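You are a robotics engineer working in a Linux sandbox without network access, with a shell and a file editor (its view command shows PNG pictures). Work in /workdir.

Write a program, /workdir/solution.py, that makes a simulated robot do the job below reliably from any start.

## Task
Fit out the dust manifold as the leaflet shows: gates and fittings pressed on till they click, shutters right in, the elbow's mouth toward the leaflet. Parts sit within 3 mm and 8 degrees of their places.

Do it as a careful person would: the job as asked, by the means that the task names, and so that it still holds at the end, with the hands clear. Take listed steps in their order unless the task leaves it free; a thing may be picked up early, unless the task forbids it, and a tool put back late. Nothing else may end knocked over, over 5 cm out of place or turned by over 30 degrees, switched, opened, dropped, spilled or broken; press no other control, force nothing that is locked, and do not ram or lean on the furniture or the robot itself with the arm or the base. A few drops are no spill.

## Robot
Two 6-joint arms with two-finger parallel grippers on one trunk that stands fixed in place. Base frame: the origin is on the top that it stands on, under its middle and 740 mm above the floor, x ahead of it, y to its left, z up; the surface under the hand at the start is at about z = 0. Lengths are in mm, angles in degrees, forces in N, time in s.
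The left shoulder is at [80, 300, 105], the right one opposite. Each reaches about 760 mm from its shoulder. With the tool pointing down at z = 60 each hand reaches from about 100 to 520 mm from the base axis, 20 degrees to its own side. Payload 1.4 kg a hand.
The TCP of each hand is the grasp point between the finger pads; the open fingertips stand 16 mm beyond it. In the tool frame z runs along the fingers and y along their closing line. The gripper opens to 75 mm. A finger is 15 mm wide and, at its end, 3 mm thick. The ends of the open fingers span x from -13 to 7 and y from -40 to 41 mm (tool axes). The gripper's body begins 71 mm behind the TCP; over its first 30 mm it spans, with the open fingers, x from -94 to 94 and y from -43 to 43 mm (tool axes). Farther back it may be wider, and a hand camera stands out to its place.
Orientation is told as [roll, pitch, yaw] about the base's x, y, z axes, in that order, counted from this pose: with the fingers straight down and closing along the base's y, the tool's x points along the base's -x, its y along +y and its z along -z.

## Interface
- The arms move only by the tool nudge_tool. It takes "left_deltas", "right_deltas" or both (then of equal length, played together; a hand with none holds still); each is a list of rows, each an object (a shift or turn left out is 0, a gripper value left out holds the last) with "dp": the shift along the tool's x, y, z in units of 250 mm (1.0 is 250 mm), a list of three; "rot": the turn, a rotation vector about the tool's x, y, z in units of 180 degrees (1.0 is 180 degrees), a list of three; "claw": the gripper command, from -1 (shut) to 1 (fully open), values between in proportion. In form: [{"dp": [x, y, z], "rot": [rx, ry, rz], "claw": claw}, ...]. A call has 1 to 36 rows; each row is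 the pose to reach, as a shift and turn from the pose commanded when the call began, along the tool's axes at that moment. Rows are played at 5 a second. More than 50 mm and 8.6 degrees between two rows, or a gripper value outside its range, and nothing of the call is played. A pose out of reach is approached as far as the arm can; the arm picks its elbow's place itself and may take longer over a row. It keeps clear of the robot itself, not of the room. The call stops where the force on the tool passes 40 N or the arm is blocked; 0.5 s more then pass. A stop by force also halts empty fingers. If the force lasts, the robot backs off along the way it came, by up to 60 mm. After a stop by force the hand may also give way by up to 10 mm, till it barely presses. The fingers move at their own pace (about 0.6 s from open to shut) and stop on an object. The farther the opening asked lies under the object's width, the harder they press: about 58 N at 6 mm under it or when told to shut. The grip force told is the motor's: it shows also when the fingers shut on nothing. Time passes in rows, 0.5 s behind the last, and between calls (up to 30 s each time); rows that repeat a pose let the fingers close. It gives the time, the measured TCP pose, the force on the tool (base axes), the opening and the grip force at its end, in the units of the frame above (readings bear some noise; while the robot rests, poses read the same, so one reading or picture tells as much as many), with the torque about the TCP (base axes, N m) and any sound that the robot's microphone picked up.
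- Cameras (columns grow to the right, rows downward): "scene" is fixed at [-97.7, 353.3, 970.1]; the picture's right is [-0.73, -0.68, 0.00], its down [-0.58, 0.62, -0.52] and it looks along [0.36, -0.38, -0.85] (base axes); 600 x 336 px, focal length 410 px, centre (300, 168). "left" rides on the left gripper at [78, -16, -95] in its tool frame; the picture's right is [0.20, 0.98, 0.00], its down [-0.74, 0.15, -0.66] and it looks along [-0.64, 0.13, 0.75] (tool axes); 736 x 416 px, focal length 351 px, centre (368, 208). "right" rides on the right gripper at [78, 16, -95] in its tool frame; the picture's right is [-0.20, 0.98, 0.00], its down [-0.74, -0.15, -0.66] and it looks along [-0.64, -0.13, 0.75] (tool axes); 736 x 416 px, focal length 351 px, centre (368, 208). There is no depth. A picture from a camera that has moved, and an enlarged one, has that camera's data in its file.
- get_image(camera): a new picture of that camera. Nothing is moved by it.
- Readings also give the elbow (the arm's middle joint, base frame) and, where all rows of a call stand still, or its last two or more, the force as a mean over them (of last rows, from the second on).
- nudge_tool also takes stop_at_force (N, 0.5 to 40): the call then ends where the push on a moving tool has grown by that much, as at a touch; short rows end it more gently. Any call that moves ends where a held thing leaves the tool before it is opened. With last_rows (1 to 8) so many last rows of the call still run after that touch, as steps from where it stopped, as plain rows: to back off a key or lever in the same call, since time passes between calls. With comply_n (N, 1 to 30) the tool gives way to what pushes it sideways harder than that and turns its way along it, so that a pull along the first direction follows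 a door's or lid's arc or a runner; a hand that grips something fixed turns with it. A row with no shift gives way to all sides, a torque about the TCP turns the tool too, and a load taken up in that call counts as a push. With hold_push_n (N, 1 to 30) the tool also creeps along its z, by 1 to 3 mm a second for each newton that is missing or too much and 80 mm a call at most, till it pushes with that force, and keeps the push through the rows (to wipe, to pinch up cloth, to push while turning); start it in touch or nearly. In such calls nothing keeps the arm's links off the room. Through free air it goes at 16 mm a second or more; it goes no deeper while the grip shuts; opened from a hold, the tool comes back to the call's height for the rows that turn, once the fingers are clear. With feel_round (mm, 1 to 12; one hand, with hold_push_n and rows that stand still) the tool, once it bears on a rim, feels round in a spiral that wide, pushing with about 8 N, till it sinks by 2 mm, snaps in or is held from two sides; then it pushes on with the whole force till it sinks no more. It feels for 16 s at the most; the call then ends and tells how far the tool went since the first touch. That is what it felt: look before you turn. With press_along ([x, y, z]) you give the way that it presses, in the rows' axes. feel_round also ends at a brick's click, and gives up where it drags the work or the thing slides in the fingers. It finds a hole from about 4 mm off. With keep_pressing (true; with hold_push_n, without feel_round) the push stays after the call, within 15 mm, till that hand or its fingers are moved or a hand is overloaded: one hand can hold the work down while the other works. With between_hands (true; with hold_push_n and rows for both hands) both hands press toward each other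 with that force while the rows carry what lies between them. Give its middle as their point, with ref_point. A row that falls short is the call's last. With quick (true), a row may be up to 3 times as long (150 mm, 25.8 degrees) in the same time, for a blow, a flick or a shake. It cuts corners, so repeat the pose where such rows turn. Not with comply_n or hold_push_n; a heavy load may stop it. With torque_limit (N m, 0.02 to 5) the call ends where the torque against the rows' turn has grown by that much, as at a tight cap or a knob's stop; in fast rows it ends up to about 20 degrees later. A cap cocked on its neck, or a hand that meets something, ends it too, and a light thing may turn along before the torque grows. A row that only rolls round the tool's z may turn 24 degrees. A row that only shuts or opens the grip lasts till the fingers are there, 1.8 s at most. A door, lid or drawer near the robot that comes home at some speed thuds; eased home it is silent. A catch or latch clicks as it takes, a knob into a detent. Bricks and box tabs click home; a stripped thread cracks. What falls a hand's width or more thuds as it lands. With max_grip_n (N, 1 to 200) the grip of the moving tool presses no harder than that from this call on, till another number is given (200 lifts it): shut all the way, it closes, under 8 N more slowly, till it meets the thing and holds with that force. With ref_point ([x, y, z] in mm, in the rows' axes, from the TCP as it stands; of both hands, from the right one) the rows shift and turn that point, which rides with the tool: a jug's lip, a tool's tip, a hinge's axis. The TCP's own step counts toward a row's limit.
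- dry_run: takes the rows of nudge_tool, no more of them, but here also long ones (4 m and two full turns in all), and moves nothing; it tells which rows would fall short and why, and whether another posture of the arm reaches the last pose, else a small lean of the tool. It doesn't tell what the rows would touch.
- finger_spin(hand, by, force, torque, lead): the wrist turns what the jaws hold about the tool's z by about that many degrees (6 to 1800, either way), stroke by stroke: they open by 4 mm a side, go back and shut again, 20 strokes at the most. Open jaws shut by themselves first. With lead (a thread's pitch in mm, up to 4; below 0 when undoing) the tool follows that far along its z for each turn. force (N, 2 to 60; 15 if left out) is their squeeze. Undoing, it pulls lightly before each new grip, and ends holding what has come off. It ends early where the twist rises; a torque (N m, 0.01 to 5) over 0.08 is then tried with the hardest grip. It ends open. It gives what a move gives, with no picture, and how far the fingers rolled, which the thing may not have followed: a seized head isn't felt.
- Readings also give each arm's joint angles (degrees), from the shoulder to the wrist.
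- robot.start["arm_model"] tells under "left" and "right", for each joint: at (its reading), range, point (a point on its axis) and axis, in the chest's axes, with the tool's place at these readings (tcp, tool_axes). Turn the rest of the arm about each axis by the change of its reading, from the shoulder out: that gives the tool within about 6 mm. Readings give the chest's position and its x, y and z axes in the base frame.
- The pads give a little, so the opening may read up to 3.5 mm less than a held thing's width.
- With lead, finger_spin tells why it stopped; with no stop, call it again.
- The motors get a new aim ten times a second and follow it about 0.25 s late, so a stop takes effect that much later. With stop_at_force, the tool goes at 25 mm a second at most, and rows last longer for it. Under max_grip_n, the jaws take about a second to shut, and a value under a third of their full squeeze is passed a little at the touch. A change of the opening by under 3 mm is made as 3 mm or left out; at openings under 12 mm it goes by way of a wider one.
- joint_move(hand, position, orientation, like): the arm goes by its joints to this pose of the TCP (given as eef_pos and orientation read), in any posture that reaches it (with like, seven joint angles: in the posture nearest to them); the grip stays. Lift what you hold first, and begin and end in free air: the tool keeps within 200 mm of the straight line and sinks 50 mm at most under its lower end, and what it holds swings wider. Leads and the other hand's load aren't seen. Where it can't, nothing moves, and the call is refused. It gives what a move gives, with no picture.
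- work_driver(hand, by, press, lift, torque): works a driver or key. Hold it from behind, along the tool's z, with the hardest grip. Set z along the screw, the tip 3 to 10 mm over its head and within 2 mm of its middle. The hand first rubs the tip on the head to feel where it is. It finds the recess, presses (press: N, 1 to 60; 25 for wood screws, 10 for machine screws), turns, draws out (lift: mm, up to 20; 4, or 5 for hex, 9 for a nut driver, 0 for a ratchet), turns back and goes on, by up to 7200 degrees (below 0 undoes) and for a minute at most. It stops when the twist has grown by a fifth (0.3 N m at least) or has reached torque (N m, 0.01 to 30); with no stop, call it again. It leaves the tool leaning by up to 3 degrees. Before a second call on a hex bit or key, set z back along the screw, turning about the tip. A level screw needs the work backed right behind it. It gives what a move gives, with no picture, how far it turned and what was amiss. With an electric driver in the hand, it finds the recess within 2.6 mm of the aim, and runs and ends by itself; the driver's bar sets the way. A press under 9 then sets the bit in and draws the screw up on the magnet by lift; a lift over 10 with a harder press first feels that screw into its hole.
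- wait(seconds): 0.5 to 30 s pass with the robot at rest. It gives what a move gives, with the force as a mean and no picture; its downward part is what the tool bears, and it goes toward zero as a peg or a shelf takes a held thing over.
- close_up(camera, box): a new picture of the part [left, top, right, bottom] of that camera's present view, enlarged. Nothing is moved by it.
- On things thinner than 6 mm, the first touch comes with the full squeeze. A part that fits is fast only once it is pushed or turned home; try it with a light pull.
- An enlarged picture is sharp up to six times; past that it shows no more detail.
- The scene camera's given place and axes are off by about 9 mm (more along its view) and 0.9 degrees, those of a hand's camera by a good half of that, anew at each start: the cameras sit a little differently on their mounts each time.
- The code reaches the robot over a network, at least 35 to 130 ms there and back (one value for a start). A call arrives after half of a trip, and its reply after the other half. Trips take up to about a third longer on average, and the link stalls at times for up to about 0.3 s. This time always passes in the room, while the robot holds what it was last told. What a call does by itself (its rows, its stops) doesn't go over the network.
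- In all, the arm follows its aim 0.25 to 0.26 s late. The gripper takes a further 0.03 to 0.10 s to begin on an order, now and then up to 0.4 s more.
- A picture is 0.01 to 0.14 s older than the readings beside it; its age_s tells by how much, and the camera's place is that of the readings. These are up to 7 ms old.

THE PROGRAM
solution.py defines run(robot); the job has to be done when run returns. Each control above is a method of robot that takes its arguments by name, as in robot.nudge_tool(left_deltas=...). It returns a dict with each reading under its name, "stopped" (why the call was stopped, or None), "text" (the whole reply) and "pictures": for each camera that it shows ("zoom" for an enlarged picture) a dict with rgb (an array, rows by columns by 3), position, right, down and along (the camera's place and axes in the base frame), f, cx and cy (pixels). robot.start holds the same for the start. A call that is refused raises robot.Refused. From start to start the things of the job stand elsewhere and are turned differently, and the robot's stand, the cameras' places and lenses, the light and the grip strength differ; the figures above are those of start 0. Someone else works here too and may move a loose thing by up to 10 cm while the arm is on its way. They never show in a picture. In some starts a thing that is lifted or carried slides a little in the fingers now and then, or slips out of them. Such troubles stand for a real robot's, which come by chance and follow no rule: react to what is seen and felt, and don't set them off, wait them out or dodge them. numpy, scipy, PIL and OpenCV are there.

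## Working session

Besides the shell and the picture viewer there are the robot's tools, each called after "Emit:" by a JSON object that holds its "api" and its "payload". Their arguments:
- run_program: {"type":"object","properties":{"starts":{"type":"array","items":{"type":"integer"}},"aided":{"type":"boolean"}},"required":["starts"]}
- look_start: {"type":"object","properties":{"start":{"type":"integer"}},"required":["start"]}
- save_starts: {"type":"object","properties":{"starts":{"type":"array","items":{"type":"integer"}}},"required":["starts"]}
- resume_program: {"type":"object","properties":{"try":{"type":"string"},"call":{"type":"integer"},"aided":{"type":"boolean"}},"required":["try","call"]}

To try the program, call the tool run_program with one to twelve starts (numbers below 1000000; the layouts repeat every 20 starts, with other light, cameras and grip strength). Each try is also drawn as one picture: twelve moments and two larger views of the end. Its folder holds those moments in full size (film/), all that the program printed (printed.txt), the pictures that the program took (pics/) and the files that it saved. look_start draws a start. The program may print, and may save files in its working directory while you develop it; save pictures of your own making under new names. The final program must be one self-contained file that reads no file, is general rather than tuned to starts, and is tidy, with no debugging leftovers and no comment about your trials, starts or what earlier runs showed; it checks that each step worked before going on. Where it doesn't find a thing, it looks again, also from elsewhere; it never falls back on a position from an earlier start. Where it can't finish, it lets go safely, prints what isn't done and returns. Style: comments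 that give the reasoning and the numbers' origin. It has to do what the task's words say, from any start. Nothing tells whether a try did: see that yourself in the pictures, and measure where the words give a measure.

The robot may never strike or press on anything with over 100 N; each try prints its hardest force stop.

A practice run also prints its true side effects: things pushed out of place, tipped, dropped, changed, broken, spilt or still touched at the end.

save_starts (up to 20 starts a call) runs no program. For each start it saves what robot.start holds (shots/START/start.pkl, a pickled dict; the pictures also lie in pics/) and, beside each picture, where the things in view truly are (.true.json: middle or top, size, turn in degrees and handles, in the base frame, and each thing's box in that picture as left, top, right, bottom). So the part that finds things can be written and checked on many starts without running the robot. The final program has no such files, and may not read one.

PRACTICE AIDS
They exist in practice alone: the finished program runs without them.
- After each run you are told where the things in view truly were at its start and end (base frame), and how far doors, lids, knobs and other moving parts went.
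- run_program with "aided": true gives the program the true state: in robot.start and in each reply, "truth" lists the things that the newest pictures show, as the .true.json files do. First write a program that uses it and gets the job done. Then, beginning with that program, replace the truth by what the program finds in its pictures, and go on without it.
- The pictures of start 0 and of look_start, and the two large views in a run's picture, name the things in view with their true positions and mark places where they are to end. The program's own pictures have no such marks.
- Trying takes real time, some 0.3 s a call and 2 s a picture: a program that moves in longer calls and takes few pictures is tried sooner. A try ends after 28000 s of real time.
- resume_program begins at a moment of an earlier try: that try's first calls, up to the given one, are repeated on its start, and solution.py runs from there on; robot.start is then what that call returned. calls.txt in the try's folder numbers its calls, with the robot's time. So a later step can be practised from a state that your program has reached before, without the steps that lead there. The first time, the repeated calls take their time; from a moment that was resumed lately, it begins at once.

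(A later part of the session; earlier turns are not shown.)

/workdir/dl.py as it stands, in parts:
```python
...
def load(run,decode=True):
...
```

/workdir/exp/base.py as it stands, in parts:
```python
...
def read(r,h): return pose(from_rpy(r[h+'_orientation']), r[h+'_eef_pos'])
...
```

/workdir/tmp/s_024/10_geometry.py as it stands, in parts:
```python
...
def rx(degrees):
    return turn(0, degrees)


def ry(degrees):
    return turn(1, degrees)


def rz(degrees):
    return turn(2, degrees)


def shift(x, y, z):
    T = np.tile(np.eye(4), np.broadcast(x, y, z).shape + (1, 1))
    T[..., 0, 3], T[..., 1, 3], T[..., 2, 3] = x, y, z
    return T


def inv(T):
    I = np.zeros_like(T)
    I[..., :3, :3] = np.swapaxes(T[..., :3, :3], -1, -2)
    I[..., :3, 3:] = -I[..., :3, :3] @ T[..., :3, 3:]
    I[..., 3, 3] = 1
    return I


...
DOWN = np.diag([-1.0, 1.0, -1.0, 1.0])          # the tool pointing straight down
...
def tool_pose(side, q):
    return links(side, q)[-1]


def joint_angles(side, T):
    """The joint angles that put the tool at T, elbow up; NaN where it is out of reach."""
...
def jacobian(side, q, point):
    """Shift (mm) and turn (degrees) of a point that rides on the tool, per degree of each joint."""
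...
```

```bash
cd /workdir && cat s/70_scout.py; cat tmp/t77.py
```

```text
# ---------------------------------------------------------------------------------------------
# Looking round: first for the manifold, which also calibrates the arms, then for the parts.

LEAST_MERIT, SURE_MERIT = 0.4, 0.62     # wood and shadows reach about 0.4, parts in plain view 0.6 to 1.2


def grid(x0, x1, y0, y1, step, z=0.0):
    return lattice(np.arange(x0, x1 + 1, step), np.arange(y0, y1 + 1, step), z)


class Scout(Table):
    def __init__(self, arms, parts):
        super().__init__(arms, Calibration(arms), parts)
        self.mesh, self.sightings = manifold_mesh(), []

    def go_home(self, arm):
        if norm((arm.q - home(arm)) * LEVER) > 40 and not self.go(arm, home(arm)):
            raise Setback(f'the {arm.name} arm finds no way home')

    def go_to_best(self, arm, qs, merits):
        """Move to the best of these joint angles that is clear of everything and has a way to it."""
        self.go_home(self.other(arm))
        hand, solids = hand_balls(arm), self.solids(arm)
        order = [i for i in np.argsort(-merits)[:60] if merits[i] > 0]
        roomy = (qs[i] for i in order if self.gaps(arm, qs[i], hand, solids, CRUISE - BERTH)[0] > BERTH + 12)
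        return any(self.go(arm, q) for q in itertools.islice(roomy, 6))

    def calibrate(self):
        """Show the manifold to each camera from several postures, as unlike each other as can be."""
        places = grid(380, 470, -300, 150, 45)          # where it may stand: ahead, within both arms' reach
        rows = (places[:, None] + COLLARS).reshape(-1, 3)
        untried = np.ones(len(places))
        for arm in self.arms * 6:
            qs = self.lookouts(arm, places, (360, 520), flattest=40)
            whole = self.covers(arm, qs, rows, farthest=580).reshape(len(qs), -1, 4).all(2)
            if self.go_to_best(arm, qs, whole @ untried) and self.sight_manifold(arm):
                break
            untried[self.covers(arm, arm.q[None], rows, farthest=580).reshape(-1, 4).all(1)] *= 0.1
        else:
            raise Hopeless('the manifold was not found')
        for arm in self.arms:
            tried = [s[1] for s in self.calibration.sightings if self.arms[s[0]] is arm] or [home(arm)]
            while self.calibration.count(arm) < 5 and len(tried) < 12:
                collars = apply(self.manifold, COLLARS)
                qs = self.lookouts(arm, collars[1:3], (230, 440), flattest=38, count=5000)
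                qs = qs[self.in_sight(arm, qs, collars, 45, placed(self.manifold, self.leaflet)).all(1)]
                unlike = norm((qs[:, None] - np.array(tried)) * (1, 1, 1, 1, 1, 0.5)).min(1)
                far = norm((tool_pose(arm.side, qs) @ arm.mount)[:, :3, 3] - collars.mean(0))
                if self.go_to_best(arm, qs, unlike / far):
                    self.sight_manifold(arm)
                tried.append(arm.q)
            if self.calibration.count(arm) < 3:
                raise Hopeless(f'the {arm.name} camera could not be calibrated')
        self.leaflet = placed(find_leaflet(self.sightings), LEAFLET)

    def sight_manifold(self, arm):
        fit = find_manifold(arm.look(), self.mesh)
        if fit and fit.score > 0.33:
            self.calibration.add(arm, fit)
            self.sightings.append(fit)
            return True
        return False

    def search(self, parts):
        """Look over the table for these parts, first where they were last, till they are found or all has been seen."""
        cells = apply(self.manifold, grid(-480, 240, -480, 560, 40, 15.0))
        cells = cells[clearance(self.fixed_ground(), np.c_[cells, np.zeros(len(cells))]) > 20]
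        worth = np.ones(len(cells))
        for part in parts:
            if part.last_place is not None:
                worth += 40 * np.exp(-(norm((cells - part.last_place)[:, :2]) / 110) ** 2)
        for _ in range(16):
            if all(part.merit > SURE_MERIT for part in parts) or worth.sum() < 4:
                break
            offers = []
            for arm in self.arms:
                qs = self.lookouts(arm, cells[self.random.choice(len(cells), 300, p=worth / worth.sum())], (280, 430), flattest=55)
                qs = qs[np.argsort(-(self.covers(arm, qs, cells) @ worth))[:60]]
                merits = self.covers(arm, qs, cells, self.solids(arm, self.loose(), parked=True)) @ worth
                offers.append((merits.max(initial=0) * (1 if norm(arm.q - home(arm)) < 10 else 1.5), arm, qs, merits))
            _, arm, qs, merits = max(offers, key=lambda offer: offer[0])
            if self.go_to_best(arm, qs, merits):
                self.notice(arm, arm.look())
                shown = self.covers(arm, arm.q[None], cells, self.solids(arm, self.loose()))[0]
                worth[shown] = np.maximum(worth[shown] / 5 - 1, 0)

    def fixed_ground(self):
        feet = [solid for arm in self.arms for solid in arm_solids(arm.side, home(arm))[0][:2]]
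        return self.fixtures() + feet

    def covers(self, arm, qs, cells, solids=None, farthest=520):
        """Which cells the camera would show whole, from near enough and steeply enough to tell the parts."""
        sight = (tool_pose(arm.side, qs) @ arm.mount)[:, None, :3, 3] - cells
        return self.in_sight(arm, qs, cells, 40, solids) & (norm(sight) < farthest) & (sight[..., 2] > 0.6 * norm(sight))

    def sight_parts(self, arm, view):
        """The loose parts that a picture shows, as (kind, colour, fit), the surest first."""
        loose, eye = self.loose(), view.pose[:3, 3]
        uv = np.dstack(np.meshgrid(*(np.arange(2.0, size, 4) for size in view.size)))
        ground = view.on_level(uv.reshape(-1, 2), 10).reshape(uv.shape[:2] + (3,))
        free = view.shows(uv) & (norm(ground - eye) < 640) & (eye[2] > 0.3 * norm(ground - eye))
        free[free] = ~screened(self.solids(arm, loose) + arm_solids(arm.side, arm.q)[0], eye, ground[free])
        if free.sum() < 400:
            return []
        tints, found = Tints(view, uv[free]), []
        free = cv2.resize(free.astype(np.uint8), view.size.tolist(), interpolation=cv2.INTER_NEAREST) & (view.blind == 0)
        for colour, kind in {part.colour: part.kind for part in loose}.items():
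            evidence = (2 * tints.masks[colour].astype(np.float32) - 1) * free
            for seed in seeds(view, evidence > 0):
                fit = identify(view, tints, evidence, seed, kind, colour, kind.laid_out)
                if kind.upsets and any(part.upset for part in loose if part.colour == colour):
                    fallen = identify(view, tints, evidence, seed, kind, colour, kind.upsets)
                    fit = fallen if fallen and (not fit or fallen.merit > 1.17 * fit.merit) else fit
                if fit and fit.merit > LEAST_MERIT:
                    found.append((kind, colour, fit))
        kept = []
        for kind, colour, fit in sorted(found, key=lambda sight: -sight[2].merit):
            if all(norm(apply(fit.pose, kind.mesh.middle) - apply(f.pose, k.mesh.middle)) > 38 for k, _, f in kept):
                kept.append((kind, colour, fit))
        return kept

    def notice(self, arm, view):
        """Bring the loose parts' poses up to date with a picture. Tells which parts it showed."""
        seen, strangers = [], []
        for kind, colour, fit in self.sight_parts(arm, view):
            same = [part for part in self.loose() if part.colour == colour and part not in seen and part.pose is not None
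                    and norm(between(part.pose, fit.pose, kind.mesh.middle)[:3]) < 30]
            if same:
                self.revise(same[0], fit)
                seen.append(same[0])
            else:
                strangers.append((colour, fit))
        for part in self.standing(seen):
            middle = apply(self.pose_of(part), part.kind.mesh.middle)
            if not part.fitted and self.covers(arm, arm.q[None], middle[None], self.solids(arm, [part]))[0, 0]:
                part.merit /= 2
                if part.merit < 0.25:
                    part.forget()
        for colour, fit in strangers:
            part = min((part for part in self.loose() if part.colour == colour and part not in seen),
                       key=lambda part: part.merit, default=None)
            if part and fit.merit > part.merit:
                part.forget()
                self.revise(part, fit)
                seen.append(part)
        return seen

    def revise(self, part, fit):
        """Take over a new fit of a part, unless it is a poor one that disagrees with a better."""
        alike = None if part.pose is None else lookalike(part.kind, fit.pose, part.pose, 15, 15)
        if alike is not None:
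            part.pose, part.merit = alike if part.facing_known else fit.pose, max(part.merit, fit.merit)
        elif fit.merit > min(part.merit, SURE_MERIT):
            part.forget()
            part.pose, part.merit = fit.pose, fit.merit

    def visit(self, point, without, merit, *ranges):
        """Bring whichever camera can get the better view to look at a point; merit rates the camera's places. Gives the arm."""
        offers = []
        for arm in self.arms:
            qs = self.lookouts(arm, point[None], *ranges, count=6000)
            qs = qs[self.in_sight(arm, qs, point[None], 45, self.solids(arm, without, parked=True))[:, 0]]
            merits = merit((tool_pose(arm.side, qs) @ arm.mount)[:, :3, 3])
            offers.append((merits.max(initial=0) + 0.1 * (norm(arm.q - home(arm)) > 10), arm, qs, merits))
        return next((arm for _, arm, qs, merits in sorted(offers, key=lambda offer: -offer[0]) if self.go_to_best(arm, qs, merits)), None)

    def inspect(self, part):
        """Look low and close at a gate's sides, or at a round part's ends, till it shows which way round it lies."""
        middle = part.kind.mesh.middle
        for quarter in (0, 0, 90, 0, 90):
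            def squarely(eyes):
                eyes = apply(inv(part.pose @ rz(quarter)), eyes) - middle
                return np.abs(unit(eyes)[:, 2 * part.kind.is_round]) - norm(eyes) / 1000
            arm = self.visit(apply(part.pose, middle), [part], squarely, (170, 420), 55, 22)
            if arm:
                self.notice(arm, arm.look())
                if part.pose is None:
                    raise Setback(f'the {part} is not where it was')
                self.find_facing(part, arm.look(apply(part.pose, middle), 50))
            if part.facing_known:
                return
        part.forget()
        raise Setback(f'it cannot be made out which way round the {part} lies')

    def find_facing(self, part, view):
        """Choose among a part's lookalikes. A gate's slot is in one of its two shorter sides; the other is plain."""
        poses = [pose for pose in part.pose @ part.kind.lookalikes if part.upset or pose[2, 2] > 0]
        fits = [best_fit(view, part.kind.mesh, pose, (4, 4, 3, 2, 2, 5), (2, 1.3, 0.9, 0.6, 0.4), hops=1) for pose in poses]
        fit = max(fits, key=lambda f: f.support)
        dbg('slot', part, np.int_([f.support for f in fits]), f'{fit.quality:.2f}', view.n)
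        show(view, 'facing', [(part.kind.mesh, fit.pose)])
        if fit.quality < POOR:
            return
        if part.kind.is_round:
            part.pose, part.facing_known = fit.pose, True
            return
        pose = fit.pose @ rz(180 * (apply(inv(fit.pose), view.pose[:3, 3])[0] > 0))
        lines = slot_lines(view, pose)
        if lines is not None:
            part.pose, part.facing_known = pose if lines > 0.11 else pose @ rz(180), True


exec(open('/workdir/dl.py').read())
a,b=map(int,sys.argv[3].split('-'));F={}
for n,name,kw,r in load(sys.argv[1],False):
    if name=='nudge_tool': F[n]=r[sys.argv[2]+'_wrist_force'],r[sys.argv[2]+'_ft_torque']
    if name=='note:play' and kw['arm']==sys.argv[2] and a<=n<=b: print(n,kw['rows'],'q',kw['bare'].round(0),'d',(kw['bare']-kw['q0']).round(1),'lag',kw['lag'].round(1),*F[n])
```

```bash
cd /workdir && export OMP_NUM_THREADS=1 OPENBLAS_NUM_THREADS=1; cat dl.py; ls runs | tail -12; python3 tmp/t77.py 024_start59 right 130-190; python3 tmp/t77.py 024_start59 left 130-190
```

```text
# development: load the library and helpers
import glob,pickle,time,os,sys,json
for f in sorted(glob.glob('/workdir/s/*.py')): exec(compile(open(f).read(),f,'exec'))
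np.set_printoptions(precision=2,suppress=True,linewidth=170)
def load(run,decode=True):
    f=(glob.glob(f'/workdir/runs/{run}/log.pkl') or sorted(glob.glob(f'/workdir/runs/{run}*/log.pkl')))[0];out=[]
    with open(f,'rb') as h:
        while True:
            try: e=pickle.load(h)
            except EOFError: break
            if decode:
              for p in e[3].get('pictures',{}).values(): p['rgb']=cv2.imdecode(np.frombuffer(p['rgb'],np.uint8),1)
            out.append(e)
    return out
def draw(view,items,k=1,flip=True):
    im=cv2.resize(np.clip(view.image,0,255).astype(np.uint8),None,fx=k,fy=k,interpolation=cv2.INTER_CUBIC)
    for n,it in enumerate(items):
        m,P=it[:2];col=it[2] if len(it)>2 else (255,0,255)
        e=Edges(view,m,P,[(a[0],a[1]) for j,a in enumerate(items) if j!=n] if len(items)<4 else (),most=3000)
        for u in (e.place(P)[0]+.5)*k-.5 if len(e.at) else []: cv2.circle(im,tuple(np.round(u*16).astype(int).tolist()),10,col,-1,cv2.LINE_AA,4)
    return np.ascontiguousarray(im[::-1,::-1]) if flip else im
def label(im,text): return cv2.putText(np.ascontiguousarray(im),text,(4,14),0,.45,(255,0,255),1,cv2.LINE_AA)
def save(ims,path='/workdir/tmp/m.png',cols=2,w=None):
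    if w: ims=[cv2.resize(i,(w,int(i.shape[0]*w/i.shape[1])),interpolation=cv2.INTER_AREA) for i in ims]
    H=max(i.shape[0] for i in ims);W=max(i.shape[1] for i in ims);R=-(-len(ims)//cols);M=np.zeros((H*R,W*min(cols,len(ims)),3),np.uint8)
    for k,i in enumerate(ims): M[k//cols*H:k//cols*H+i.shape[0],k%cols*W:k%cols*W+i.shape[1]]=i
    cv2.imwrite(path,M[:,:,::-1])
def euler(T): return np.r_[T[:3,3],Rotation.from_matrix(T[:3,:3]).as_euler('xyz',degrees=True)]
def views(run,want=None):
    """the logged looks: View with .n,.arm,.info,.truth; .final = pose by the last calibration"""
    L=load(run,False);out=[];cal=([e[2] for e in L if e[1]=='note:calib'] or [None])[-1];phase='cal'
    for n,name,kw,r in L:
        if 'pictures' in r and name in('get_image','close_up'): pic=r['pictures'].get('zoom') or r['pictures'][kw['camera']];truth=r.get('truth')
        if name=='note:search': phase='search'
        if name=="note:look" and (want is None or n in want):
            pic=dict(pic,rgb=cv2.imdecode(np.frombuffer(pic["rgb"],np.uint8),1))
            v=View(pic,kw['camera']);side=1 if kw['arm']=='left' else -1;v.blank(gripper_skins(side,kw['opening']),kw['tool'])
            v.n,v.arm,v.info,v.truth,v.side,v.phase,v.rgb=n,kw['arm'],kw,truth,side,phase,pic['rgb'];v.manifold=cal and cal['manifold'];out.append(v)
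    return out
def calviews(run):
    """views with the pose given by the run's last calibration"""
    L=load(run,False);cal=[e[2] for e in L if e[1]=='note:calib'][-1];V=views(run);things={}
    for e in L:
        for t in e[3].get('truth',[]): things[(t['name'],tuple(t['centre']))]=t
    for v in V:
        k=int(v.side<0);x=cal['values'][9*k:9*k+9]
        v.pose=tool_pose(v.side,v.info['bare']+x[:6])@twist(np.r_[0,0,0,x[6:]],np.zeros(3))@cal['mounts'][k];v.things=list(things.values())
    return V
def kind_of(name):
    for key,k,c in (('shutter','shutter','steel'),('gate','gate',name.split()[0]),('elbow','elbow','black'),('reducer','reducer','grey'),('cuff','cuff','orange'),('blanking','cap','white')):
        if key in name: return k,c
    return None,None
def silhouette(v,mesh,P):
    m=np.zeros(v.blind.shape,np.uint8)
    for tri in np.round(v.pixels(mesh.facing(inv(v.pose)@P))*8).astype(np.int32): cv2.fillConvexPoly(m,tri,1,8,3)
    return m
class FakeArm(Arm):
    def __init__(s,side): s.side=side;s.name='left' if side>0 else 'right';s.offset=np.zeros(6);s.part=s.grip=s.mount=None;s.opening=2.;s.bare=home(s)
def all_parts(K): return sum(make_stages(K),[])
def fake_scout(run,K):
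    L=load(run,False);cal=[e[2] for e in L if e[1]=='note:calib'][-1];V=calviews(run)
    arms=[FakeArm(1),FakeArm(-1)]
    for k,a in enumerate(arms): a.mount=cal['mounts'][k];a.offset=cal['values'][9*k:9*k+6];a.lens=View(dict(f=V[0].f,cx=368,cy=208,rgb=np.zeros((416,736,3),np.uint8)),np.eye(4))
    S=Planner(arms,all_parts(K));S.calibration.values=cal['values'];S.calibration.sightings=[(0,)]*5+[(1,)]*5
    class F: pass
    fits=[]
    for v in V:
        if v.phase=='cal': f=F();f.view=v;f.pose=v.manifold;fits.append(f)
    S.leaflet=placed(find_leaflet(fits[:10]),LEAFLET)
    return S,V
def pose_arms(S,v):
    a=S.arms[int(v.side<0)];a.bare=v.info['bare'];a.opening=v.info['opening'];o=S.other(a);o.bare=home(o)-o.offset;return a
def restore(run,label=None,K=None):
    st=[e[2]['state'] for e in load(run,False) if e[1]=='note:checkpoint' and (label is None or e[2]['label']==label)][-1]
    K=K or make_kinds();arms=[FakeArm(1),FakeArm(-1)];S=Worker(arms,all_parts(K))
    for a,s in zip(arms,st['arms']):
        vars(a).update(s);a.part=None if s['held'] is None else S.parts[s['held']];a.lens=View(dict(f=s['f'],cx=368,cy=208,rgb=np.zeros((416,736,3),np.uint8)),np.eye(4))
    for p,s in zip(S.parts,st['parts']):
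        vars(p).update(s)
        vars(p).pop("port",None)
        if p.move: m=Move.__new__(Move);vars(m).update(p.move,part=p,arm=arms[p.move['arm']]);p.move=m
    S.calibration.values,S.calibration.mounts,S.calibration.sightings,S.leaflet=st['values'],st['mounts'],st['sightings'],st['leaflet'];S.random.bit_generator.state=st['random']
    return S
def dbg(*a): pass
def show(*a): pass
def restore_at(st,K):
    arms=[FakeArm(1),FakeArm(-1)];S=Worker(arms,all_parts(K))
    for a,s in zip(arms,st['arms']):
        vars(a).update(s);a.part=None if s['held'] is None else S.parts[s['held']];a.lens=View(dict(f=s['f'],cx=368,cy=208,rgb=np.zeros((416,736,3),np.uint8)),np.eye(4))
    for p,s in zip(S.parts,st['parts']):
        vars(p).update(s)
        if p.move: m=Move.__new__(Move);vars(m).update(p.move,part=p,arm=arms[p.move['arm']]);p.move=m
    S.calibration.values,S.calibration.mounts,S.calibration.sightings,S.leaflet=st['values'],st['mounts'],st['sightings'],st['leaflet'];S.random.bit_generator.state=st['random']
    return S
def states(run): return [e[2]['state'] for e in load(run,False) if e[1]=='note:checkpoint']
023_start58
023_start59
024_start37
024_start41
024_start42
024_start43
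024_start44
024_start45
024_start46
024_start56
024_start58
024_start59
151 5 q [-25. -16.  86.  75.   3.   0.] d [-0.3  0.1  0.4  0.1  0.   0.1] lag [-0.3  0.5  0.3  0.8 -0.9  0.4] [0.6, -0.5, 0.8] [0.0, 0.04, 0.0]
153 27 q [45. 29. 80. 38. 35. 44.] d [ 70.8  45.1  -5.8 -37.   32.8  43.5] lag [-0.   0.9  1.  -2.1  2.1 -0.2] [-2.0, -2.3, -0.5] [-0.06, 0.0, -0.05]
154 3 q [45. 30. 80. 38. 36. 44.] d [-0.5  0.2 -0.1 -0.   0.6  0.1] lag [-0.4  0.7  3.2 -2.1  1.6 -1.7] [-0.6, -0.2, 1.1] [-0.04, -0.03, -0.04]
156 13 q [48. 35. 80. 33. 34. 40.] d [ 3.1  5.3  0.2 -5.4 -1.5 -3.6] lag [ 0.5  0.8  1.5 -2.6  0.2 -1.5] [-1.5, -2.0, -0.5] [0.0, 0.04, 0.03]
158 3 q [49. 35. 80. 32. 34. 39.] d [ 1.   0.  -0.1 -1.  -0.1 -0.9] lag [ 0.3 -2.6  2.5 -2.8  1.8 -1.7] [1.0, 1.0, -0.4] [0.0, -0.01, -0.02]
159 9 q [49. 36. 78. 30. 34. 38.] d [ 0.5  1.5 -2.2 -1.5 -0.  -0.9] lag [ 0.5  0.8  1.5 -2.7 -0.4 -1.7] [-1.7, -2.7, -0.2] [0.0, 0.06, 0.04]
160 3 q [49. 35. 79. 32. 34. 39.] d [-0.2 -1.9  1.1  1.1  0.   1.2] lag [-0.8 -2.4  3.6 -0.3  1.8 -0.3] [2.2, 2.6, -0.5] [0.01, -0.01, -0.05]
161 9 q [49. 36. 78. 30. 34. 38.] d [ 0.1  1.9 -1.3 -1.4 -0.1 -1.1] lag [ 0.6  0.6  1.7 -3.  -0.3 -2.1] [-1.5, -2.0, -1.0] [0.01, 0.02, 0.02]
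162 3 q [49. 35. 78. 31. 34. 39.] d [-0.3 -1.3  0.9  1.2 -0.1  0.9] lag [-0.5 -2.9  4.  -0.3  2.  -0.3] [1.7, 1.8, 0.0] [0.03, 0.01, -0.04]
163 9 q [49. 36. 78. 29. 34. 38.] d [ 0.5  0.9 -0.5 -1.9  0.1 -1.6] lag [ 0.6  1.   1.3 -2.6 -0.2 -1.8] [-1.9, -2.2, -0.7] [-0.03, 0.0, 0.07]
164 5 q [50. 36. 78. 29. 34. 37.] d [ 0.  -0.  -0.  -0.4 -0.1 -0.1] lag [ 0.6  1.   1.3 -2.2 -0.1 -1.7] [-2.3, -2.5, -0.1] [-0.03, 0.03, 0.03]
165 4 q [49. 36. 77. 29. 34. 38.] d [-0.   0.1 -0.9  0.3 -0.   0.4] lag [ 0.  -0.1  0.9 -0.3  0.  -0.3] [-1.6, -1.2, 0.0] [0.05, 0.03, 0.01]
166 5 q [49. 36. 77. 29. 34. 38.] d [-0.   0.  -0.1  0.   0.   0.1] lag [ 0.  -0.1  1.  -0.3  0.  -0.4] [-0.4, -1.5, -0.5] [0.04, 0.04, 0.0]
167 6 q [46. 28. 78. 36. 36. 42.] d [-3.4 -7.5  1.1  6.6  1.8  4.3] lag [-0.6 -2.1  2.9  0.1  1.7 -0.4] [1.7, 2.0, 1.3] [0.01, -0.05, 0.01]
168 16 q [ 81.   8.  77.  72. -31.  73.] d [ 35.  -20.   -1.2  36.2 -67.3  31.1] lag [-0.2 -1.1 -1.   2.2  0.4  0. ] [-0.1, 0.7, 0.3] [0.05, 0.05, -0.01]
169 3 q [ 81.   9.  77.  73. -32.  72.] d [-0.3  0.5 -0.1  0.6 -0.2 -1.2] lag [-1.   0.8 -1.   1.6  2.  -1.1] [-0.1, -1.9, -0.3] [0.04, -0.02, 0.01]
171 12 q [36. 21. 86. 49. 34. 80.] d [-44.4  11.7   9.  -24.1  65.4   8.3] lag [-0.6  0.9  3.  -1.3  2.2  0.4] [-0.5, -0.5, 0.9] [-0.03, 0.0, -0.03]
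172 3 q [36. 21. 86. 49. 34. 81.] d [-0.1  0.2  0.   0.8  0.3  0.1] lag [-0.6  0.7  2.9  0.7  1.9  0.3] [-0.4, 0.9, 0.7] [0.01, -0.06, -0.02]
175 5 q [36. 21. 86. 50. 34. 81.] d [-0.   0.   0.1  0.3  0.1 -0. ] lag [-0.6  0.7  2.9  0.4  1.8  0.3] [-0.4, 0.8, 0.4] [0.03, -0.04, 0.01]
176 7 q [46. 26. 84. 32. 36. 42.] d [ 10.1   5.4  -2.1 -17.9   1.9 -38.5] lag [-0.1  1.1  0.6 -1.9  1.9 -1.8] [-1.6, -1.8, -0.4] [-0.05, -0.01, -0.01]
177 4 q [45. 30. 84. 33. 36. 42.] d [-1.   4.   0.6  0.9  0.  -0.1] lag [-0.3  1.1  2.4 -0.   1.9 -1.7] [1.0, -0.4, 0.9] [-0.02, -0.07, -0.02]
179 12 q [49. 36. 81. 28. 34. 39.] d [ 3.1  5.9 -3.6 -4.7 -1.6 -3. ] lag [ 0.5  0.9  1.4 -2.7  0.  -1.7] [-1.5, -2.4, 0.1] [-0.02, 0.05, 0.06]
181 3 q [49. 36. 82. 27. 35. 39.] d [ 0.1 -0.1  1.3 -0.6  0.1  0. ] lag [ 0.5 -2.3  3.3 -2.7  1.8 -1.8] [1.9, 2.2, -0.5] [-0.04, -0.05, -0.01]
182 9 q [50. 37. 82. 26. 34. 38.] d [ 1.1  1.4 -0.5 -1.8 -0.6 -1.1] lag [ 0.3  1.3  0.9 -2.3  0.3 -1.7] [-1.4, -2.9, -0.7] [-0.01, 0.02, 0.03]
183 3 q [49. 36. 82. 28. 34. 40.] d [-0.9 -1.7  0.8  2.   0.2  1.7] lag [-0.6 -2.   3.  -0.   2.2 -0.2] [1.9, 1.4, -0.6] [-0.02, -0.03, -0.01]
184 9 q [49. 38. 81. 26. 34. 38.] d [ 0.5  2.2 -1.2 -1.3  0.1 -1.4] lag [ 0.4  1.1  1.3 -2.7 -0.  -1.9] [-2.1, -2.4, 0.4] [0.0, -0.03, 0.03]
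185 3 q [48. 36. 82. 28. 35. 40.] d [-1.1 -1.7  0.4  2.2  0.3  1.8] lag [-0.1 -2.4  3.7 -0.9  1.9 -0.7] [0.9, 3.0, -1.0] [-0.02, -0.01, -0.04]
186 9 q [49. 38. 81. 26. 34. 38.] d [ 1.   1.7 -0.4 -2.3 -0.2 -2. ] lag [ 0.6  1.   1.4 -2.8 -0.1 -1.9] [-1.2, -3.0, -0.2] [0.0, 0.03, 0.01]
187 5 q [49. 38. 81. 26. 34. 38.] d [ 0.1 -0.   0.  -0.6 -0.3 -0.3] lag [ 0.5  1.   1.3 -2.2  0.2 -1.6] [-0.3, -1.8, -0.6] [-0.02, 0.02, -0.02]
188 5 q [50. 36. 75. 33. 34. 38.] d [ 0.3 -1.9 -6.2  6.9  0.  -0.1] lag [0. 0. 0. 0. 0. 0.] [1.1, 0.0, -1.4] [0.03, -0.04, 0.03]
189 3 q [49. 36. 75. 32. 34. 38.] d [-0.1  0.1  0.  -0.  -0.  -0. ] lag [ 0.1 -0.1 -0.   0.   0.   0. ] [1.0, 0.9, -0.2] [0.0, -0.02, -0.02]
190 6 q [49. 35. 70. 39. 34. 38.] d [-0.2 -1.2 -5.   6.   0.1  0.1] lag [ 0.2 -1.8 -1.5  0.9 -0.1 -0.1] [0.2, -0.7, -0.6] [-0.01, -0.01, 0.02]
131 11 q [-35.  21.  97.  39. -27. -44.] d [-2.4  4.2  3.  -8.9 -0.   3.2] lag [-0.4  0.8  1.3 -0.8 -0.9  0.6] [0.3, -0.2, 1.1] [0.06, 0.0, 0.01]
133 3 q [-35.  22.  97.  39. -27. -45.] d [-0.1  0.4 -0.6 -0.1 -0.  -0.2] lag [-0.5  0.8 -1.1  1.1 -0.8 -0.9] [-1.8, 1.4, -1.0] [0.02, 0.0, 0.03]
134 9 q [-36.  23.  97.  37. -27. -45.] d [-0.8  1.   0.9 -1.8  0.7 -0.4] lag [-0.5  1.1  1.1 -0.9  0.9 -0.5] [1.1, 1.1, 0.8] [0.0, 0.03, 0.0]
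135 5 q [-36.  23.  97.  37. -27. -45.] d [-0.  0.  0. -0. -0.  0.] lag [-0.5  1.1  1.1 -0.9  1.  -0.5] [0.4, 0.5, 5.2] [0.04, 0.12, -0.03]
136 5 q [-36.  21.  93.  43. -26. -45.] d [-0.2 -1.2 -4.7  6.5  0.4 -0. ] lag [-0.3 -1.8 -1.7  1.2  0.5 -0.5] [0.2, -0.3, -0.7] [-0.03, 0.01, 0.0]
138 5 q [-36.  12.  92.  44. -26. -45.] d [ 0.1 -9.1 -0.7  0.9 -0.1 -0.1] lag [-0.4 -1.4 -1.   0.3  0.7 -0.4] [0.2, 0.2, -1.3] [-0.05, 0.0, 0.0]
139 13 q [-73.  10.  96.  40.  28.  41.] d [-36.7  -2.4   3.8  -4.7  54.   86. ] lag [-0.4 -1.4  0.6 -1.1  1.6  1.1] [0.2, -2.6, 0.0] [0.06, -0.01, 0.0]
140 5 q [-73.  19.  95.  39.  29.  42.] d [ 0.   9.3 -0.8 -0.1  0.8  0.8] lag [0. 0. 0. 0. 0. 0.] [-0.9, 2.6, -1.3] [0.04, 0.02, -0.01]
143 26 q [-80.  -6. 100.  82.  35. -97.] d [  -7.   -25.     4.7   42.1    6.2 -138.7] lag [-0.3 -1.   1.2  0.6  1.5 -1. ] [0.0, -1.2, 0.3] [-0.04, 0.02, 0.06]
145 18 q [-75.  46.  53.  48.  16. -17.] d [  5.3  52.1 -47.1 -33.6 -18.6  80.2] lag [ 0.1  1.  -0.6 -1.5 -0.6  0.8] [-0.7, 3.5, -0.7] [0.03, -0.02, 0.0]
146 3 q [-75.  46.  54.  47.  16. -17.] d [-0.1 -0.2  1.3 -0.8 -0.1  0.1] lag [-0.6 -2.   0.4 -0.7  1.   0.6] [1.1, -3.6, 1.4] [0.04, 0.0, -0.02]
149 36 q [ 25. -16.  86.  76.   2.   2.] d [100.1 -61.8  31.8  28.9 -13.6  19.1] lag [-0.1 -0.8  1.4  0.7 -0.4  1.1] [0.7, -0.3, 0.5] [0.08, -0.01, -0.03]
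150 3 q [ 25. -16.  86.  76.   3.   3.] d [-0.1  0.  -0.   0.1  0.1  0.2] lag [-0.8 -0.8  1.5 -1.1  1.   0.8] [0.0, 1.1, 1.6] [-0.02, 0.02, -0.02]
```

```bash
cd /workdir && export OMP_NUM_THREADS=1 OPENBLAS_NUM_THREADS=1; cat > tmp/t78.py <<'E'
exec(open('/workdir/dl.py').read())
L=load('024_start59',False)
for n,name,kw,r in L:
    if name in('nudge_tool','joint_move') and n in (153,154,156,168,171,176,188,189):
        print(n,name,{k:v for k,v in r.items() if k not in('truth','pictures') and not k.startswith('left') and not k.startswith('chest')})
q=np.array([49,36,78,30,34,38.]);b=np.array([0,-.8,2.5,-1.4,.9,-1.0])-np.array([0,-.3,-.1,0,0,0])
T=tool_pose(-1,q);print(T[:3,3],jacobian(-1,q,T[:3,3])@b)
E
python3 tmp/t78.py
```

```text
153 nudge_tool {'stopped': None, 'time_s': 368.2, 'right_eef_pos': [356.1, 103.0, 101.1], 'right_orientation': [-0.9, -46.5, 99.9], 'right_wrist_force': [-2.0, -2.3, -0.5], 'right_mean force': [-1.8, -1.44, -1.06], 'right_ft_torque': [-0.06, 0.0, -0.05], 'right_grip_width': 60.0, 'right_finger_force': 0.0, 'right_joint angles': [45.4, 29.4, 0.0, 80.1, 38.2, 54.4, -43.5], 'right_elbow': [165.0, -193.1, 335.0], "right joints allow a turn about the tool's z of": [170.0, -70.0]}
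154 nudge_tool {'stopped': None, 'time_s': 369.4, 'right_eef_pos': [359.1, 100.3, 100.1], 'right_orientation': [-0.3, -46.8, 99.0], 'right_wrist_force': [-0.6, -0.2, 1.1], 'right_mean force': [-0.87, -0.49, 0.62], 'right_ft_torque': [-0.04, -0.03, -0.04], 'right_grip_width': 60.0, 'right_finger_force': 0.0, 'right_joint angles': [44.7, 29.6, 0.0, 80.1, 38.2, 53.9, -43.4], 'right_elbow': [167.0, -194.3, 334.8], "right joints allow a turn about the tool's z of": [160.0, -70.0]}
156 nudge_tool {'stopped': None, 'time_s': 374.1, 'right_eef_pos': [348.1, 127.3, 61.9], 'right_orientation': [2.3, -45.6, 97.2], 'right_wrist_force': [-1.5, -2.0, -0.5], 'right_mean force': [-1.92, -1.96, -0.16], 'right_ft_torque': [0.0, 0.04, 0.03], 'right_grip_width': 60.0, 'right_finger_force': 0.0, 'right_joint angles': [48.1, 34.9, 0.0, 80.2, 32.8, 55.6, -39.8], 'right_elbow': [174.0, -173.1, 321.9], "right joints allow a turn about the tool's z of": [160.0, -80.0]}
168 nudge_tool {'stopped': None, 'time_s': 397.1, 'right_eef_pos': [237.1, 36.7, 262.0], 'right_orientation': [-32.6, 20.6, 141.9], 'right_wrist_force': [-0.1, 0.7, 0.3], 'right_mean force': [0.21, 0.59, -0.39], 'right_ft_torque': [0.05, 0.05, -0.01], 'right_grip_width': 60.3, 'right_finger_force': 0.2, 'right_joint angles': [81.1, 8.4, 0.0, 76.9, 72.3, 121.4, -73.3], 'right_elbow': [68.8, -242.0, 366.0], "right joints allow a turn about the tool's z of": [200.0, -40.0]}
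171 nudge_tool {'stopped': None, 'time_s': 405.6, 'right_eef_pos': [395.6, 16.5, 121.9], 'right_orientation': [-23.7, -34.7, 131.9], 'right_wrist_force': [-0.5, -0.5, 0.9], 'right_mean force': [0.18, 0.0, 1.0], 'right_ft_torque': [-0.03, 0.0, -0.03], 'right_grip_width': 60.3, 'right_finger_force': 0.1, 'right_joint angles': [36.2, 20.7, 0.0, 86.0, 48.5, 56.1, -80.5], 'right_elbow': [151.2, -232.9, 352.2], "right joints allow a turn about the tool's z of": [210.0, -30.0]}
176 nudge_tool {'stopped': None, 'time_s': 412.8, 'right_eef_pos': [351.8, 114.2, 115.8], 'right_orientation': [-6.1, -50.4, 104.0], 'right_wrist_force': [-1.6, -1.8, -0.4], 'right_mean force': [-1.67, -1.68, -0.47], 'right_ft_torque': [-0.05, -0.01, -0.01], 'right_grip_width': 75.0, 'right_finger_force': 0.0, 'right_joint angles': [46.4, 26.3, 0.0, 83.9, 31.6, 53.8, -41.9], 'right_elbow': [153.9, -201.0, 341.9], "right joints allow a turn about the tool's z of": [160.0, -70.0]}
188 nudge_tool {'stopped': 'stopped in row 5 (right hand): the held thing left the tool; the commanded pose is now the measured one', 'text': "time_s: 434.2\nleft_eef_pos: [288.7, 411.1, 273.0]\nleft_orientation: [0.9, -33.7, 28.0]\nleft_wrist_force: [0.3, 0.4, 0.5]\nleft_mean force: [0.12, 0.27, 0.19]\nleft_ft_torque: [-0.03, 0.01, -0.03]\nleft_grip_width: 0.0\nleft_finger_force: 39.1\nleft_joint angles: [-24.6, -16.0, 0.0, 86.5, 76.0, 92.8, 2.9]\nleft_elbow: [12.1, 277.9, 359.1]\nright_eef_pos: [351.2, 151.2, 83.7]\nright_orientation: [-0.6, -48.2, 99.0]\nright_wrist_force: [1.1, 0.0, -1.4]\nright_mean force: [0.11, 0.15, -1.07]\nright_ft_torque: [0.03, -0.04, 0.03]\nright_grip_width: 29.7\nright_finger_force: 0.1\nright_joint angles: [49.6, 36.0, 0.0, 75.0, 32.5, 56.0, -37.6]\nright_elbow: [174.0, -166.9, 319.0]\nright joints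 allow a turn about the tool's z of: [160.0, -80.0]\nchest position: [-0.2, -0.0, 105.1]\nchest axes: [[1.0, 0.0, 0.0], [0.0, 1.0, 0.0], [0.0, 0.0, 1.0]]\nstopped in row 5 (right hand): the held thing left the tool; the commanded pose is now the measured one", 'time_s': 434.2, 'right_eef_pos': [351.2, 151.2, 83.7], 'right_orientation': [-0.6, -48.2, 99.0], 'right_wrist_force': [1.1, 0.0, -1.4], 'right_mean force': [0.11, 0.15, -1.07], 'right_ft_torque': [0.03, -0.04, 0.03], 'right_grip_width': 29.7, 'right_finger_force': 0.1, 'right_joint angles': [49.6, 36.0, 0.0, 75.0, 32.5, 56.0, -37.6], 'right_elbow': [174.0, -166.9, 319.0], "right joints allow a turn about the tool's z of": [160.0, -80.0], 'stopped in row 5 (right hand)': 'the held thing left the tool; the commanded pose is now the measured one'}
189 nudge_tool {'stopped': None, 'time_s': 435.4, 'right_eef_pos': [351.7, 150.8, 82.6], 'right_orientation': [-0.5, -48.1, 98.8], 'right_wrist_force': [1.0, 0.9, -0.2], 'right_mean force': [0.12, 0.13, -0.3], 'right_ft_torque': [0.0, -0.02, -0.02], 'right_grip_width': 0.0, 'right_finger_force': 34.2, 'right_joint angles': [49.5, 36.1, 0.0, 75.0, 32.5, 56.0, -37.6], 'right_elbow': [174.0, -166.0, 318.0], "right joints allow a turn about the tool's z of": [160.0, -80.0]}
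[353.68 145.35  69.7 ] [-6.94 -3.55 -8.14 -0.15  1.74 -0.14]
```

```bash
cd /workdir && export OMP_NUM_THREADS=1 OPENBLAS_NUM_THREADS=1; cat > tmp/t78.py <<'E'
exec(open('/workdir/dl.py').read())
# does a stop of one arm reset the other arm's command?
for run in sys.argv[1:]:
    L=load(run,False);aim={};read={};D={'left':np.eye(4),'right':np.eye(4)};last=None;res={'left':[],'right':[]}
    for n,name,kw,r in L:
        if name in('nudge_tool','joint_move'):
            for a,side in(('left',1),('right',-1)):
                ro,pi,ya=r[a+'_orientation'];read[a]=shift(*r[a+'_eef_pos'])@rz(ya)@ry(pi)@rx(ro)@DOWN
            mover=kw.get('hand') or list(kw)[0].split('_')[0]
            if name=='joint_move': D[mover]=np.eye(4); aim[mover]=shift(*kw['position'])@rz(kw['orientation'][2])@ry(kw['orientation'][1])@rx(kw['orientation'][0])@DOWN
            if r['stopped']:
                o='left' if mover=='right' else 'right'
                print(run,n,mover,r['stopped'][-90:])
                if o in aim: D[o]=read[o]@inv(aim[o]); res[o].append(None)
        if name=='note:play':
            a=kw['arm'];side=1 if a=='left' else -1;aim[a]=tool_pose(side,kw['aim'])
            d=kw['bare']-kw['q0']
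            if np.abs(d).min()>1.5 and np.abs(kw['lag']).max()>0:
                normal=np.sign(d)*np.array([0.45, 1.3, 1.1, 0.9, 0.85, 0.8])+np.array([0,-.3,-.1,0,0,0])
                pred=kw['aim']-joint_angles(side,D[a]@aim[a])
                if np.abs(pred).max()>.01: print('   ',n,a,'bias',(kw['lag']-normal).round(1),'predicted',pred.round(1))
E
python3 tmp/t78.py 024_start59 024_start56 024_start58 | cut -c1-170 | head -70
```

```text
024_start59 140 left ow 5 (left hand): the held thing left the tool; the commanded pose is now the measured one
    153 right bias [-0.5 -0.1  2.2 -1.2  1.3 -1. ] predicted [-0.1 -0.4  2.4 -1.3  0.8 -1.1]
    171 right bias [-0.2 -0.1  2.  -0.4  1.3 -0.4] predicted [-0.2 -0.2  2.1 -0.7  0.8 -0.6]
    176 right bias [-0.6  0.1  1.8 -1.   1.1 -1. ] predicted [-0.2 -0.3  2.2 -1.3  0.8 -1.2]
    179 right bias [ 0.1 -0.1  2.6 -1.8  0.9 -0.9] predicted [ 0.  -0.4  2.4 -1.5  0.8 -1.3]
024_start59 188 right w 5 (right hand): the held thing left the tool; the commanded pose is now the measured one
    208 left bias [-0.2  0.9  0.7 -2.1 -0.1  0.8] predicted [-0.2 -0.2  0.6 -1.8  0.6  0.8]
    211 left bias [ 0.8  1.1 -0.2 -0.1  0.9 -0.7] predicted [ 0.5  0.7 -0.2 -0.2  0.7 -0.5]
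    215 left bias [-0.2  1.5  0.  -0.4  1.6  1.3] predicted [ 0.1  0.7  0.  -0.4  0.6  1. ]
    218 left bias [ 1.4  0.8 -0.  -0.2  0.3 -0.6] predicted [ 0.6  0.7  0.4 -0.7  0.7 -0. ]
    222 left bias [ 0.8  0.6  1.5 -1.6  1.2 -0.8] predicted [ 0.7  0.2  1.4 -1.6  0.6 -0.6]
    225 left bias [-0.3  0.8  0.9 -1.4  0.8  0.9] predicted [ 0.1  0.3  0.2 -0.6  0.8  0.5]
    229 left bias [ 0.8  1.1 -0.4 -0.1  0.1 -0.1] predicted [ 0.6  0.6  0.5 -0.4  0.6 -0.5]
    232 left bias [-0.2  0.6 -0.7 -0.1  0.3  0.3] predicted [ 0.3 -0.  -0.4 -0.3  0.4  0.1]
    237 left bias [-0.1  1.   0.1 -0.8  1.   0.8] predicted [-0.   0.1  0.1 -0.4  0.5  0.8]
    241 left bias [ 0.5  0.7  1.1 -1.   0.4  0.2] predicted [ 0.4  0.5  0.7 -0.9  0.8 -0.1]
    244 left bias [-0.2  0.2  1.3 -1.2  0.6  0.1] predicted [-0.5 -0.6  1.  -1.   1.   0.7]
    256 left bias [ 0.1 -0.5  0.1 -1.8 -0.4  0.5] predicted [-0.  -0.3  0.4 -1.4  0.2  0.9]
    259 left bias [-0.6  0.3  1.2 -1.3  1.   0.7] predicted [-0.5 -0.6  1.  -1.   1.   0.7]
    305 left bias [ 0.6  0.5  0.2 -1.2  1.5 -0. ] predicted [ 0.3  0.5 -0.4 -0.1  0.7  0.5]
    309 left bias [ 0.5  0.9  0.1 -0.8  0.1  0.3] predicted [ 0.3  0.5  0.3 -1.1  0.8  0.2]
    313 left bias [-0.6 -0.1  0.8 -0.7 -0.   1.2] predicted [ 0.2 -1.   1.1 -0.8 -0.3  0.5]
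    316 left bias [-0.7  1.1  0.6 -2.1  0.3  1.1] predicted [-0.6 -0.4  0.9 -1.9  1.   1.2]
    319 left bias [ 1.2  0.7  0.6 -0.9  0.3 -1. ] predicted [ 0.7  0.7  0.5 -0.7  0.4 -0.6]
    322 left bias [-1.2  0.5  0.6 -0.7  1.1  1.3] predicted [-0.5 -0.6  1.  -1.   1.   0.7]
    339 left bias [ 0.8  0.9 -0.1 -1.9  0.1 -0.1] predicted [ 0.6  0.6  0.5 -0.8  0.7  0. ]
    342 left bias [ 0.3  0.9  0.8 -1.4  0.9 -0.4] predicted [ 0.3  0.4  0.7 -0.9  0.8 -0.1]
    346 left bias [ 0.4  1.5  0.2 -1.5  1.2  0. ] predicted [ 0.5  0.7  0.3 -1.   0.8 -0.1]
    359 left bias [-0.1  0.7 -1.  -0.3  0.8 -0.1] predicted [ 0.4  0.5 -0.2 -0.5  0.8 -0. ]
    381 left bias [-0.4  0.8  0.4 -1.5 -0.3  1. ] predicted [-0.5 -0.5  0.8 -1.9  0.6  1.4]
    389 left bias [ 0.7  1.1  1.2  0.3  0.7 -0.2] predicted [ 0.6  0.3  1.2 -1.2  0.5 -0.4]
    392 left bias [-0.6 -0.3  0.3 -0.2  0.5  0.7] predicted [-0.2 -0.3  0.5 -0.5  0.7  0.7]
    396 left bias [ 1.   0.3  1.  -0.6  0.1 -0.4] predicted [ 0.4  0.3  0.9 -0.9  0.7 -0.2]
    399 left bias [ 0.6  1.2  0.2 -0.8  0.6 -0.5] predicted [ 0.6  0.6  0.2 -0.6  0.6 -0.4]
    402 left bias [ 0.1  0.1 -0.2 -0.6  0.8 -0.3] predicted [ 0.1  0.1  0.  -0.5  0.7  0.1]
    404 left bias [-1.   0.7  0.2  0.1  0.1  1. ] predicted [-0.1 -0.5  0.6 -0.4  0.   0.9]
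    407 left bias [-0.9  0.2  1.  -1.2  1.4  1.2] predicted [-0.5 -0.6  1.  -1.   1.   0.7]
    423 left bias [ 1.3  2.5 -2.3  1.  -0.3 -0.8] predicted [ 0.7  0.8  0.   0.   0.5 -0.7]
    427 left bias [ 0.3  1.6 -0.2 -0.6  1.3  0.7] predicted [ 0.3  0.7  0.1 -0.5  0.7  0.6]
    430 left bias [ 1.3  0.7 -0.2 -0.8  0.7 -0.4] predicted [ 0.7  0.9  0.1 -0.6  0.7  0.3]
    436 left bias [-0.2  0.2  1.2 -1.1  0.5  0.5] predicted [-0.5 -0.6  1.  -1.   0.9  0.7]
024_start59 456 right w 7 (right hand): the held thing left the tool; the commanded pose is now the measured one
    489 left bias [ 0.2 -0.4 -0.2 -0.7 -0.1  0.7] predicted [ 0.  -0.4 -0.2 -0.9 -0.3  0.7]
    492 left bias [-0.8  0.3  0.6 -0.7 -0.3  1.5] predicted [-0.3 -0.5  0.6 -1.1 -0.8  1.1]
    496 left bias [ 0.3  0.7 -2.1 -0.6 -0.5  0.7] predicted [ 0.1  0.1 -1.6 -0.6 -0.1  0.6]
    499 left bias [-0.3  0.4  0.9 -1.7 -0.4  0.8] predicted [ 0.  -1.3  1.4 -1.8 -0.4  0.8]
    509 left bias [-0.  -0.2  2.4 -1.9 -2.3  1.2] predicted [ 0.1 -1.2  2.5 -2.1 -1.8  1.3]
    512 left bias [ 0.4 -0.2 -0.7 -0.9 -0.3  0.8] predicted [ 0.2 -0.5 -0.3 -1.1 -0.5  0.8]
    517 left bias [ 0.5  1.   0.4 -2.   2.1 -0. ] predicted [ 0.5  0.4  0.5 -1.6  1.8 -0.1]
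    520 left bias [ 0.8  2.1 -2.5 -1.9  1.5 -2.4] predicted [ 0.8  1.3 -2.3 -1.6  0.9 -2.2]
    527 left bias [-0.7 -0.4  1.1 -3.3 -1.1  2. ] predicted [-0.4 -0.8  0.8 -2.8 -0.6  1.4]
    537 left bias [-0.4 -1.1  0.5 -2.  -0.5  1.2] predicted [-0.1 -0.7  0.5 -2.  -0.3  0.8]
    541 left bias [-0.1 -0.7 -0.7 -0.8  0.2  1. ] predicted [-0.1 -0.1 -0.3 -1.  -0.1  0.9]
    544 left bias [ 0.6  0.   1.1 -1.5  1.9 -0.9] predicted [ 0.3 -0.3  1.3 -1.9  1.7 -0.7]
    548 left bias [-0.4 -0.   0.8 -1.8 -0.1  1.2] predicted [ 0.  -1.3  1.4 -1.9 -0.4  0.9]
    563 left bias [-0.3 -0.3  2.1 -1.3 -1.6  1.2] predicted [-0.  -0.9  2.1 -1.4 -1.7  1. ]
    566 left bias [ 0.3 -1.8  2.4 -1.3 -2.   0.9] predicted [ 0.7 -1.2  2.7 -1.5 -1.9  0.4]
    570 left bias [ 1.   1.   1.2 -0.8  1.4 -1.2] predicted [ 0.7  0.7 -0.  -0.9  1.6 -0.9]
    574 left bias [ 0.7  1.  -1.1 -1.5  2.2 -1.4] predicted [ 0.9  0.4 -0.2 -2.7  1.5 -1.9]
    577 left bias [-0.   1.  -2.  -0.5  0.4  0.4] predicted [ 0.2  0.4 -1.4 -0.6  0.6  0.4]
    581 left bias [-0.2 -0.   0.8 -2.3  0.2  0.5] predicted [-0.1 -0.5  0.3 -2.   0.6  0.6]
    642 left bias [-0.  -0.4 -0.8 -0.7  1.   0.8] predicted [-0.1  0.5 -0.7 -0.8  0.3  1. ]
    646 left bias [ 0.7  2.  -2.7  0.1  1.1 -0.3] predicted [ 0.4  1.1 -1.9  0.2  1.6 -0.5]
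    650 left bias [-0.3  0.2  0.2 -1.5  0.6  0.6] predicted [-0.2 -0.5  0.3 -1.3  0.1  0.8]
    654 left bias [ 1.1  2.3 -4.6  1.9  0.5 -0.9] predicted [ 0.5  1.8 -4.2  1.5  1.2 -0.8]
    658 left bias [-0.7  1.7 -0.9 -0.3  0.8  2.3] predicted [-0.2  0.7 -0.6 -0.8  0.   1.5]
    661 left bias [ 1.1  1.7  0.9 -3.4  1.4 -0.4] predicted [ 0.6  0.3  0.9 -2.4  1.6 -0.2]
    665 left bias [-0.2 -1.9  1.6 -1.7 -0.3  0.9] predicted [ 0.1 -1.3  1.4 -1.9 -0.4  0.8]
    732 left bias [ 0.7  1.6  0.7 -2.5  2.3  0. ] predicted [ 0.7  0.6  0.5 -2.2  1.6 -0. ]
    737 left bias [-0.  -0.6 -0.1 -1.2 -1.6  0.8] predicted [ 0.  -0.9  0.7 -2.  -1.1  0.9]Traceback (most recent call last):
  File "/workdir/tmp/t78.py", line 21, in <module>
    if np.abs(pred).max()>.01: print('   ',n,a,'bias',(kw['lag']-normal).round(1),'predicted',pred.round(1))
                               ~~~~~^^^^^^^^^^^^^^^^^^^^^^^^^^^^^^^^^^^^^^^^^^^^^^^^^^^^^^^^^^^^^^^^^^^^^^^^
BrokenPipeError: [Errno 32] Broken pipe
```

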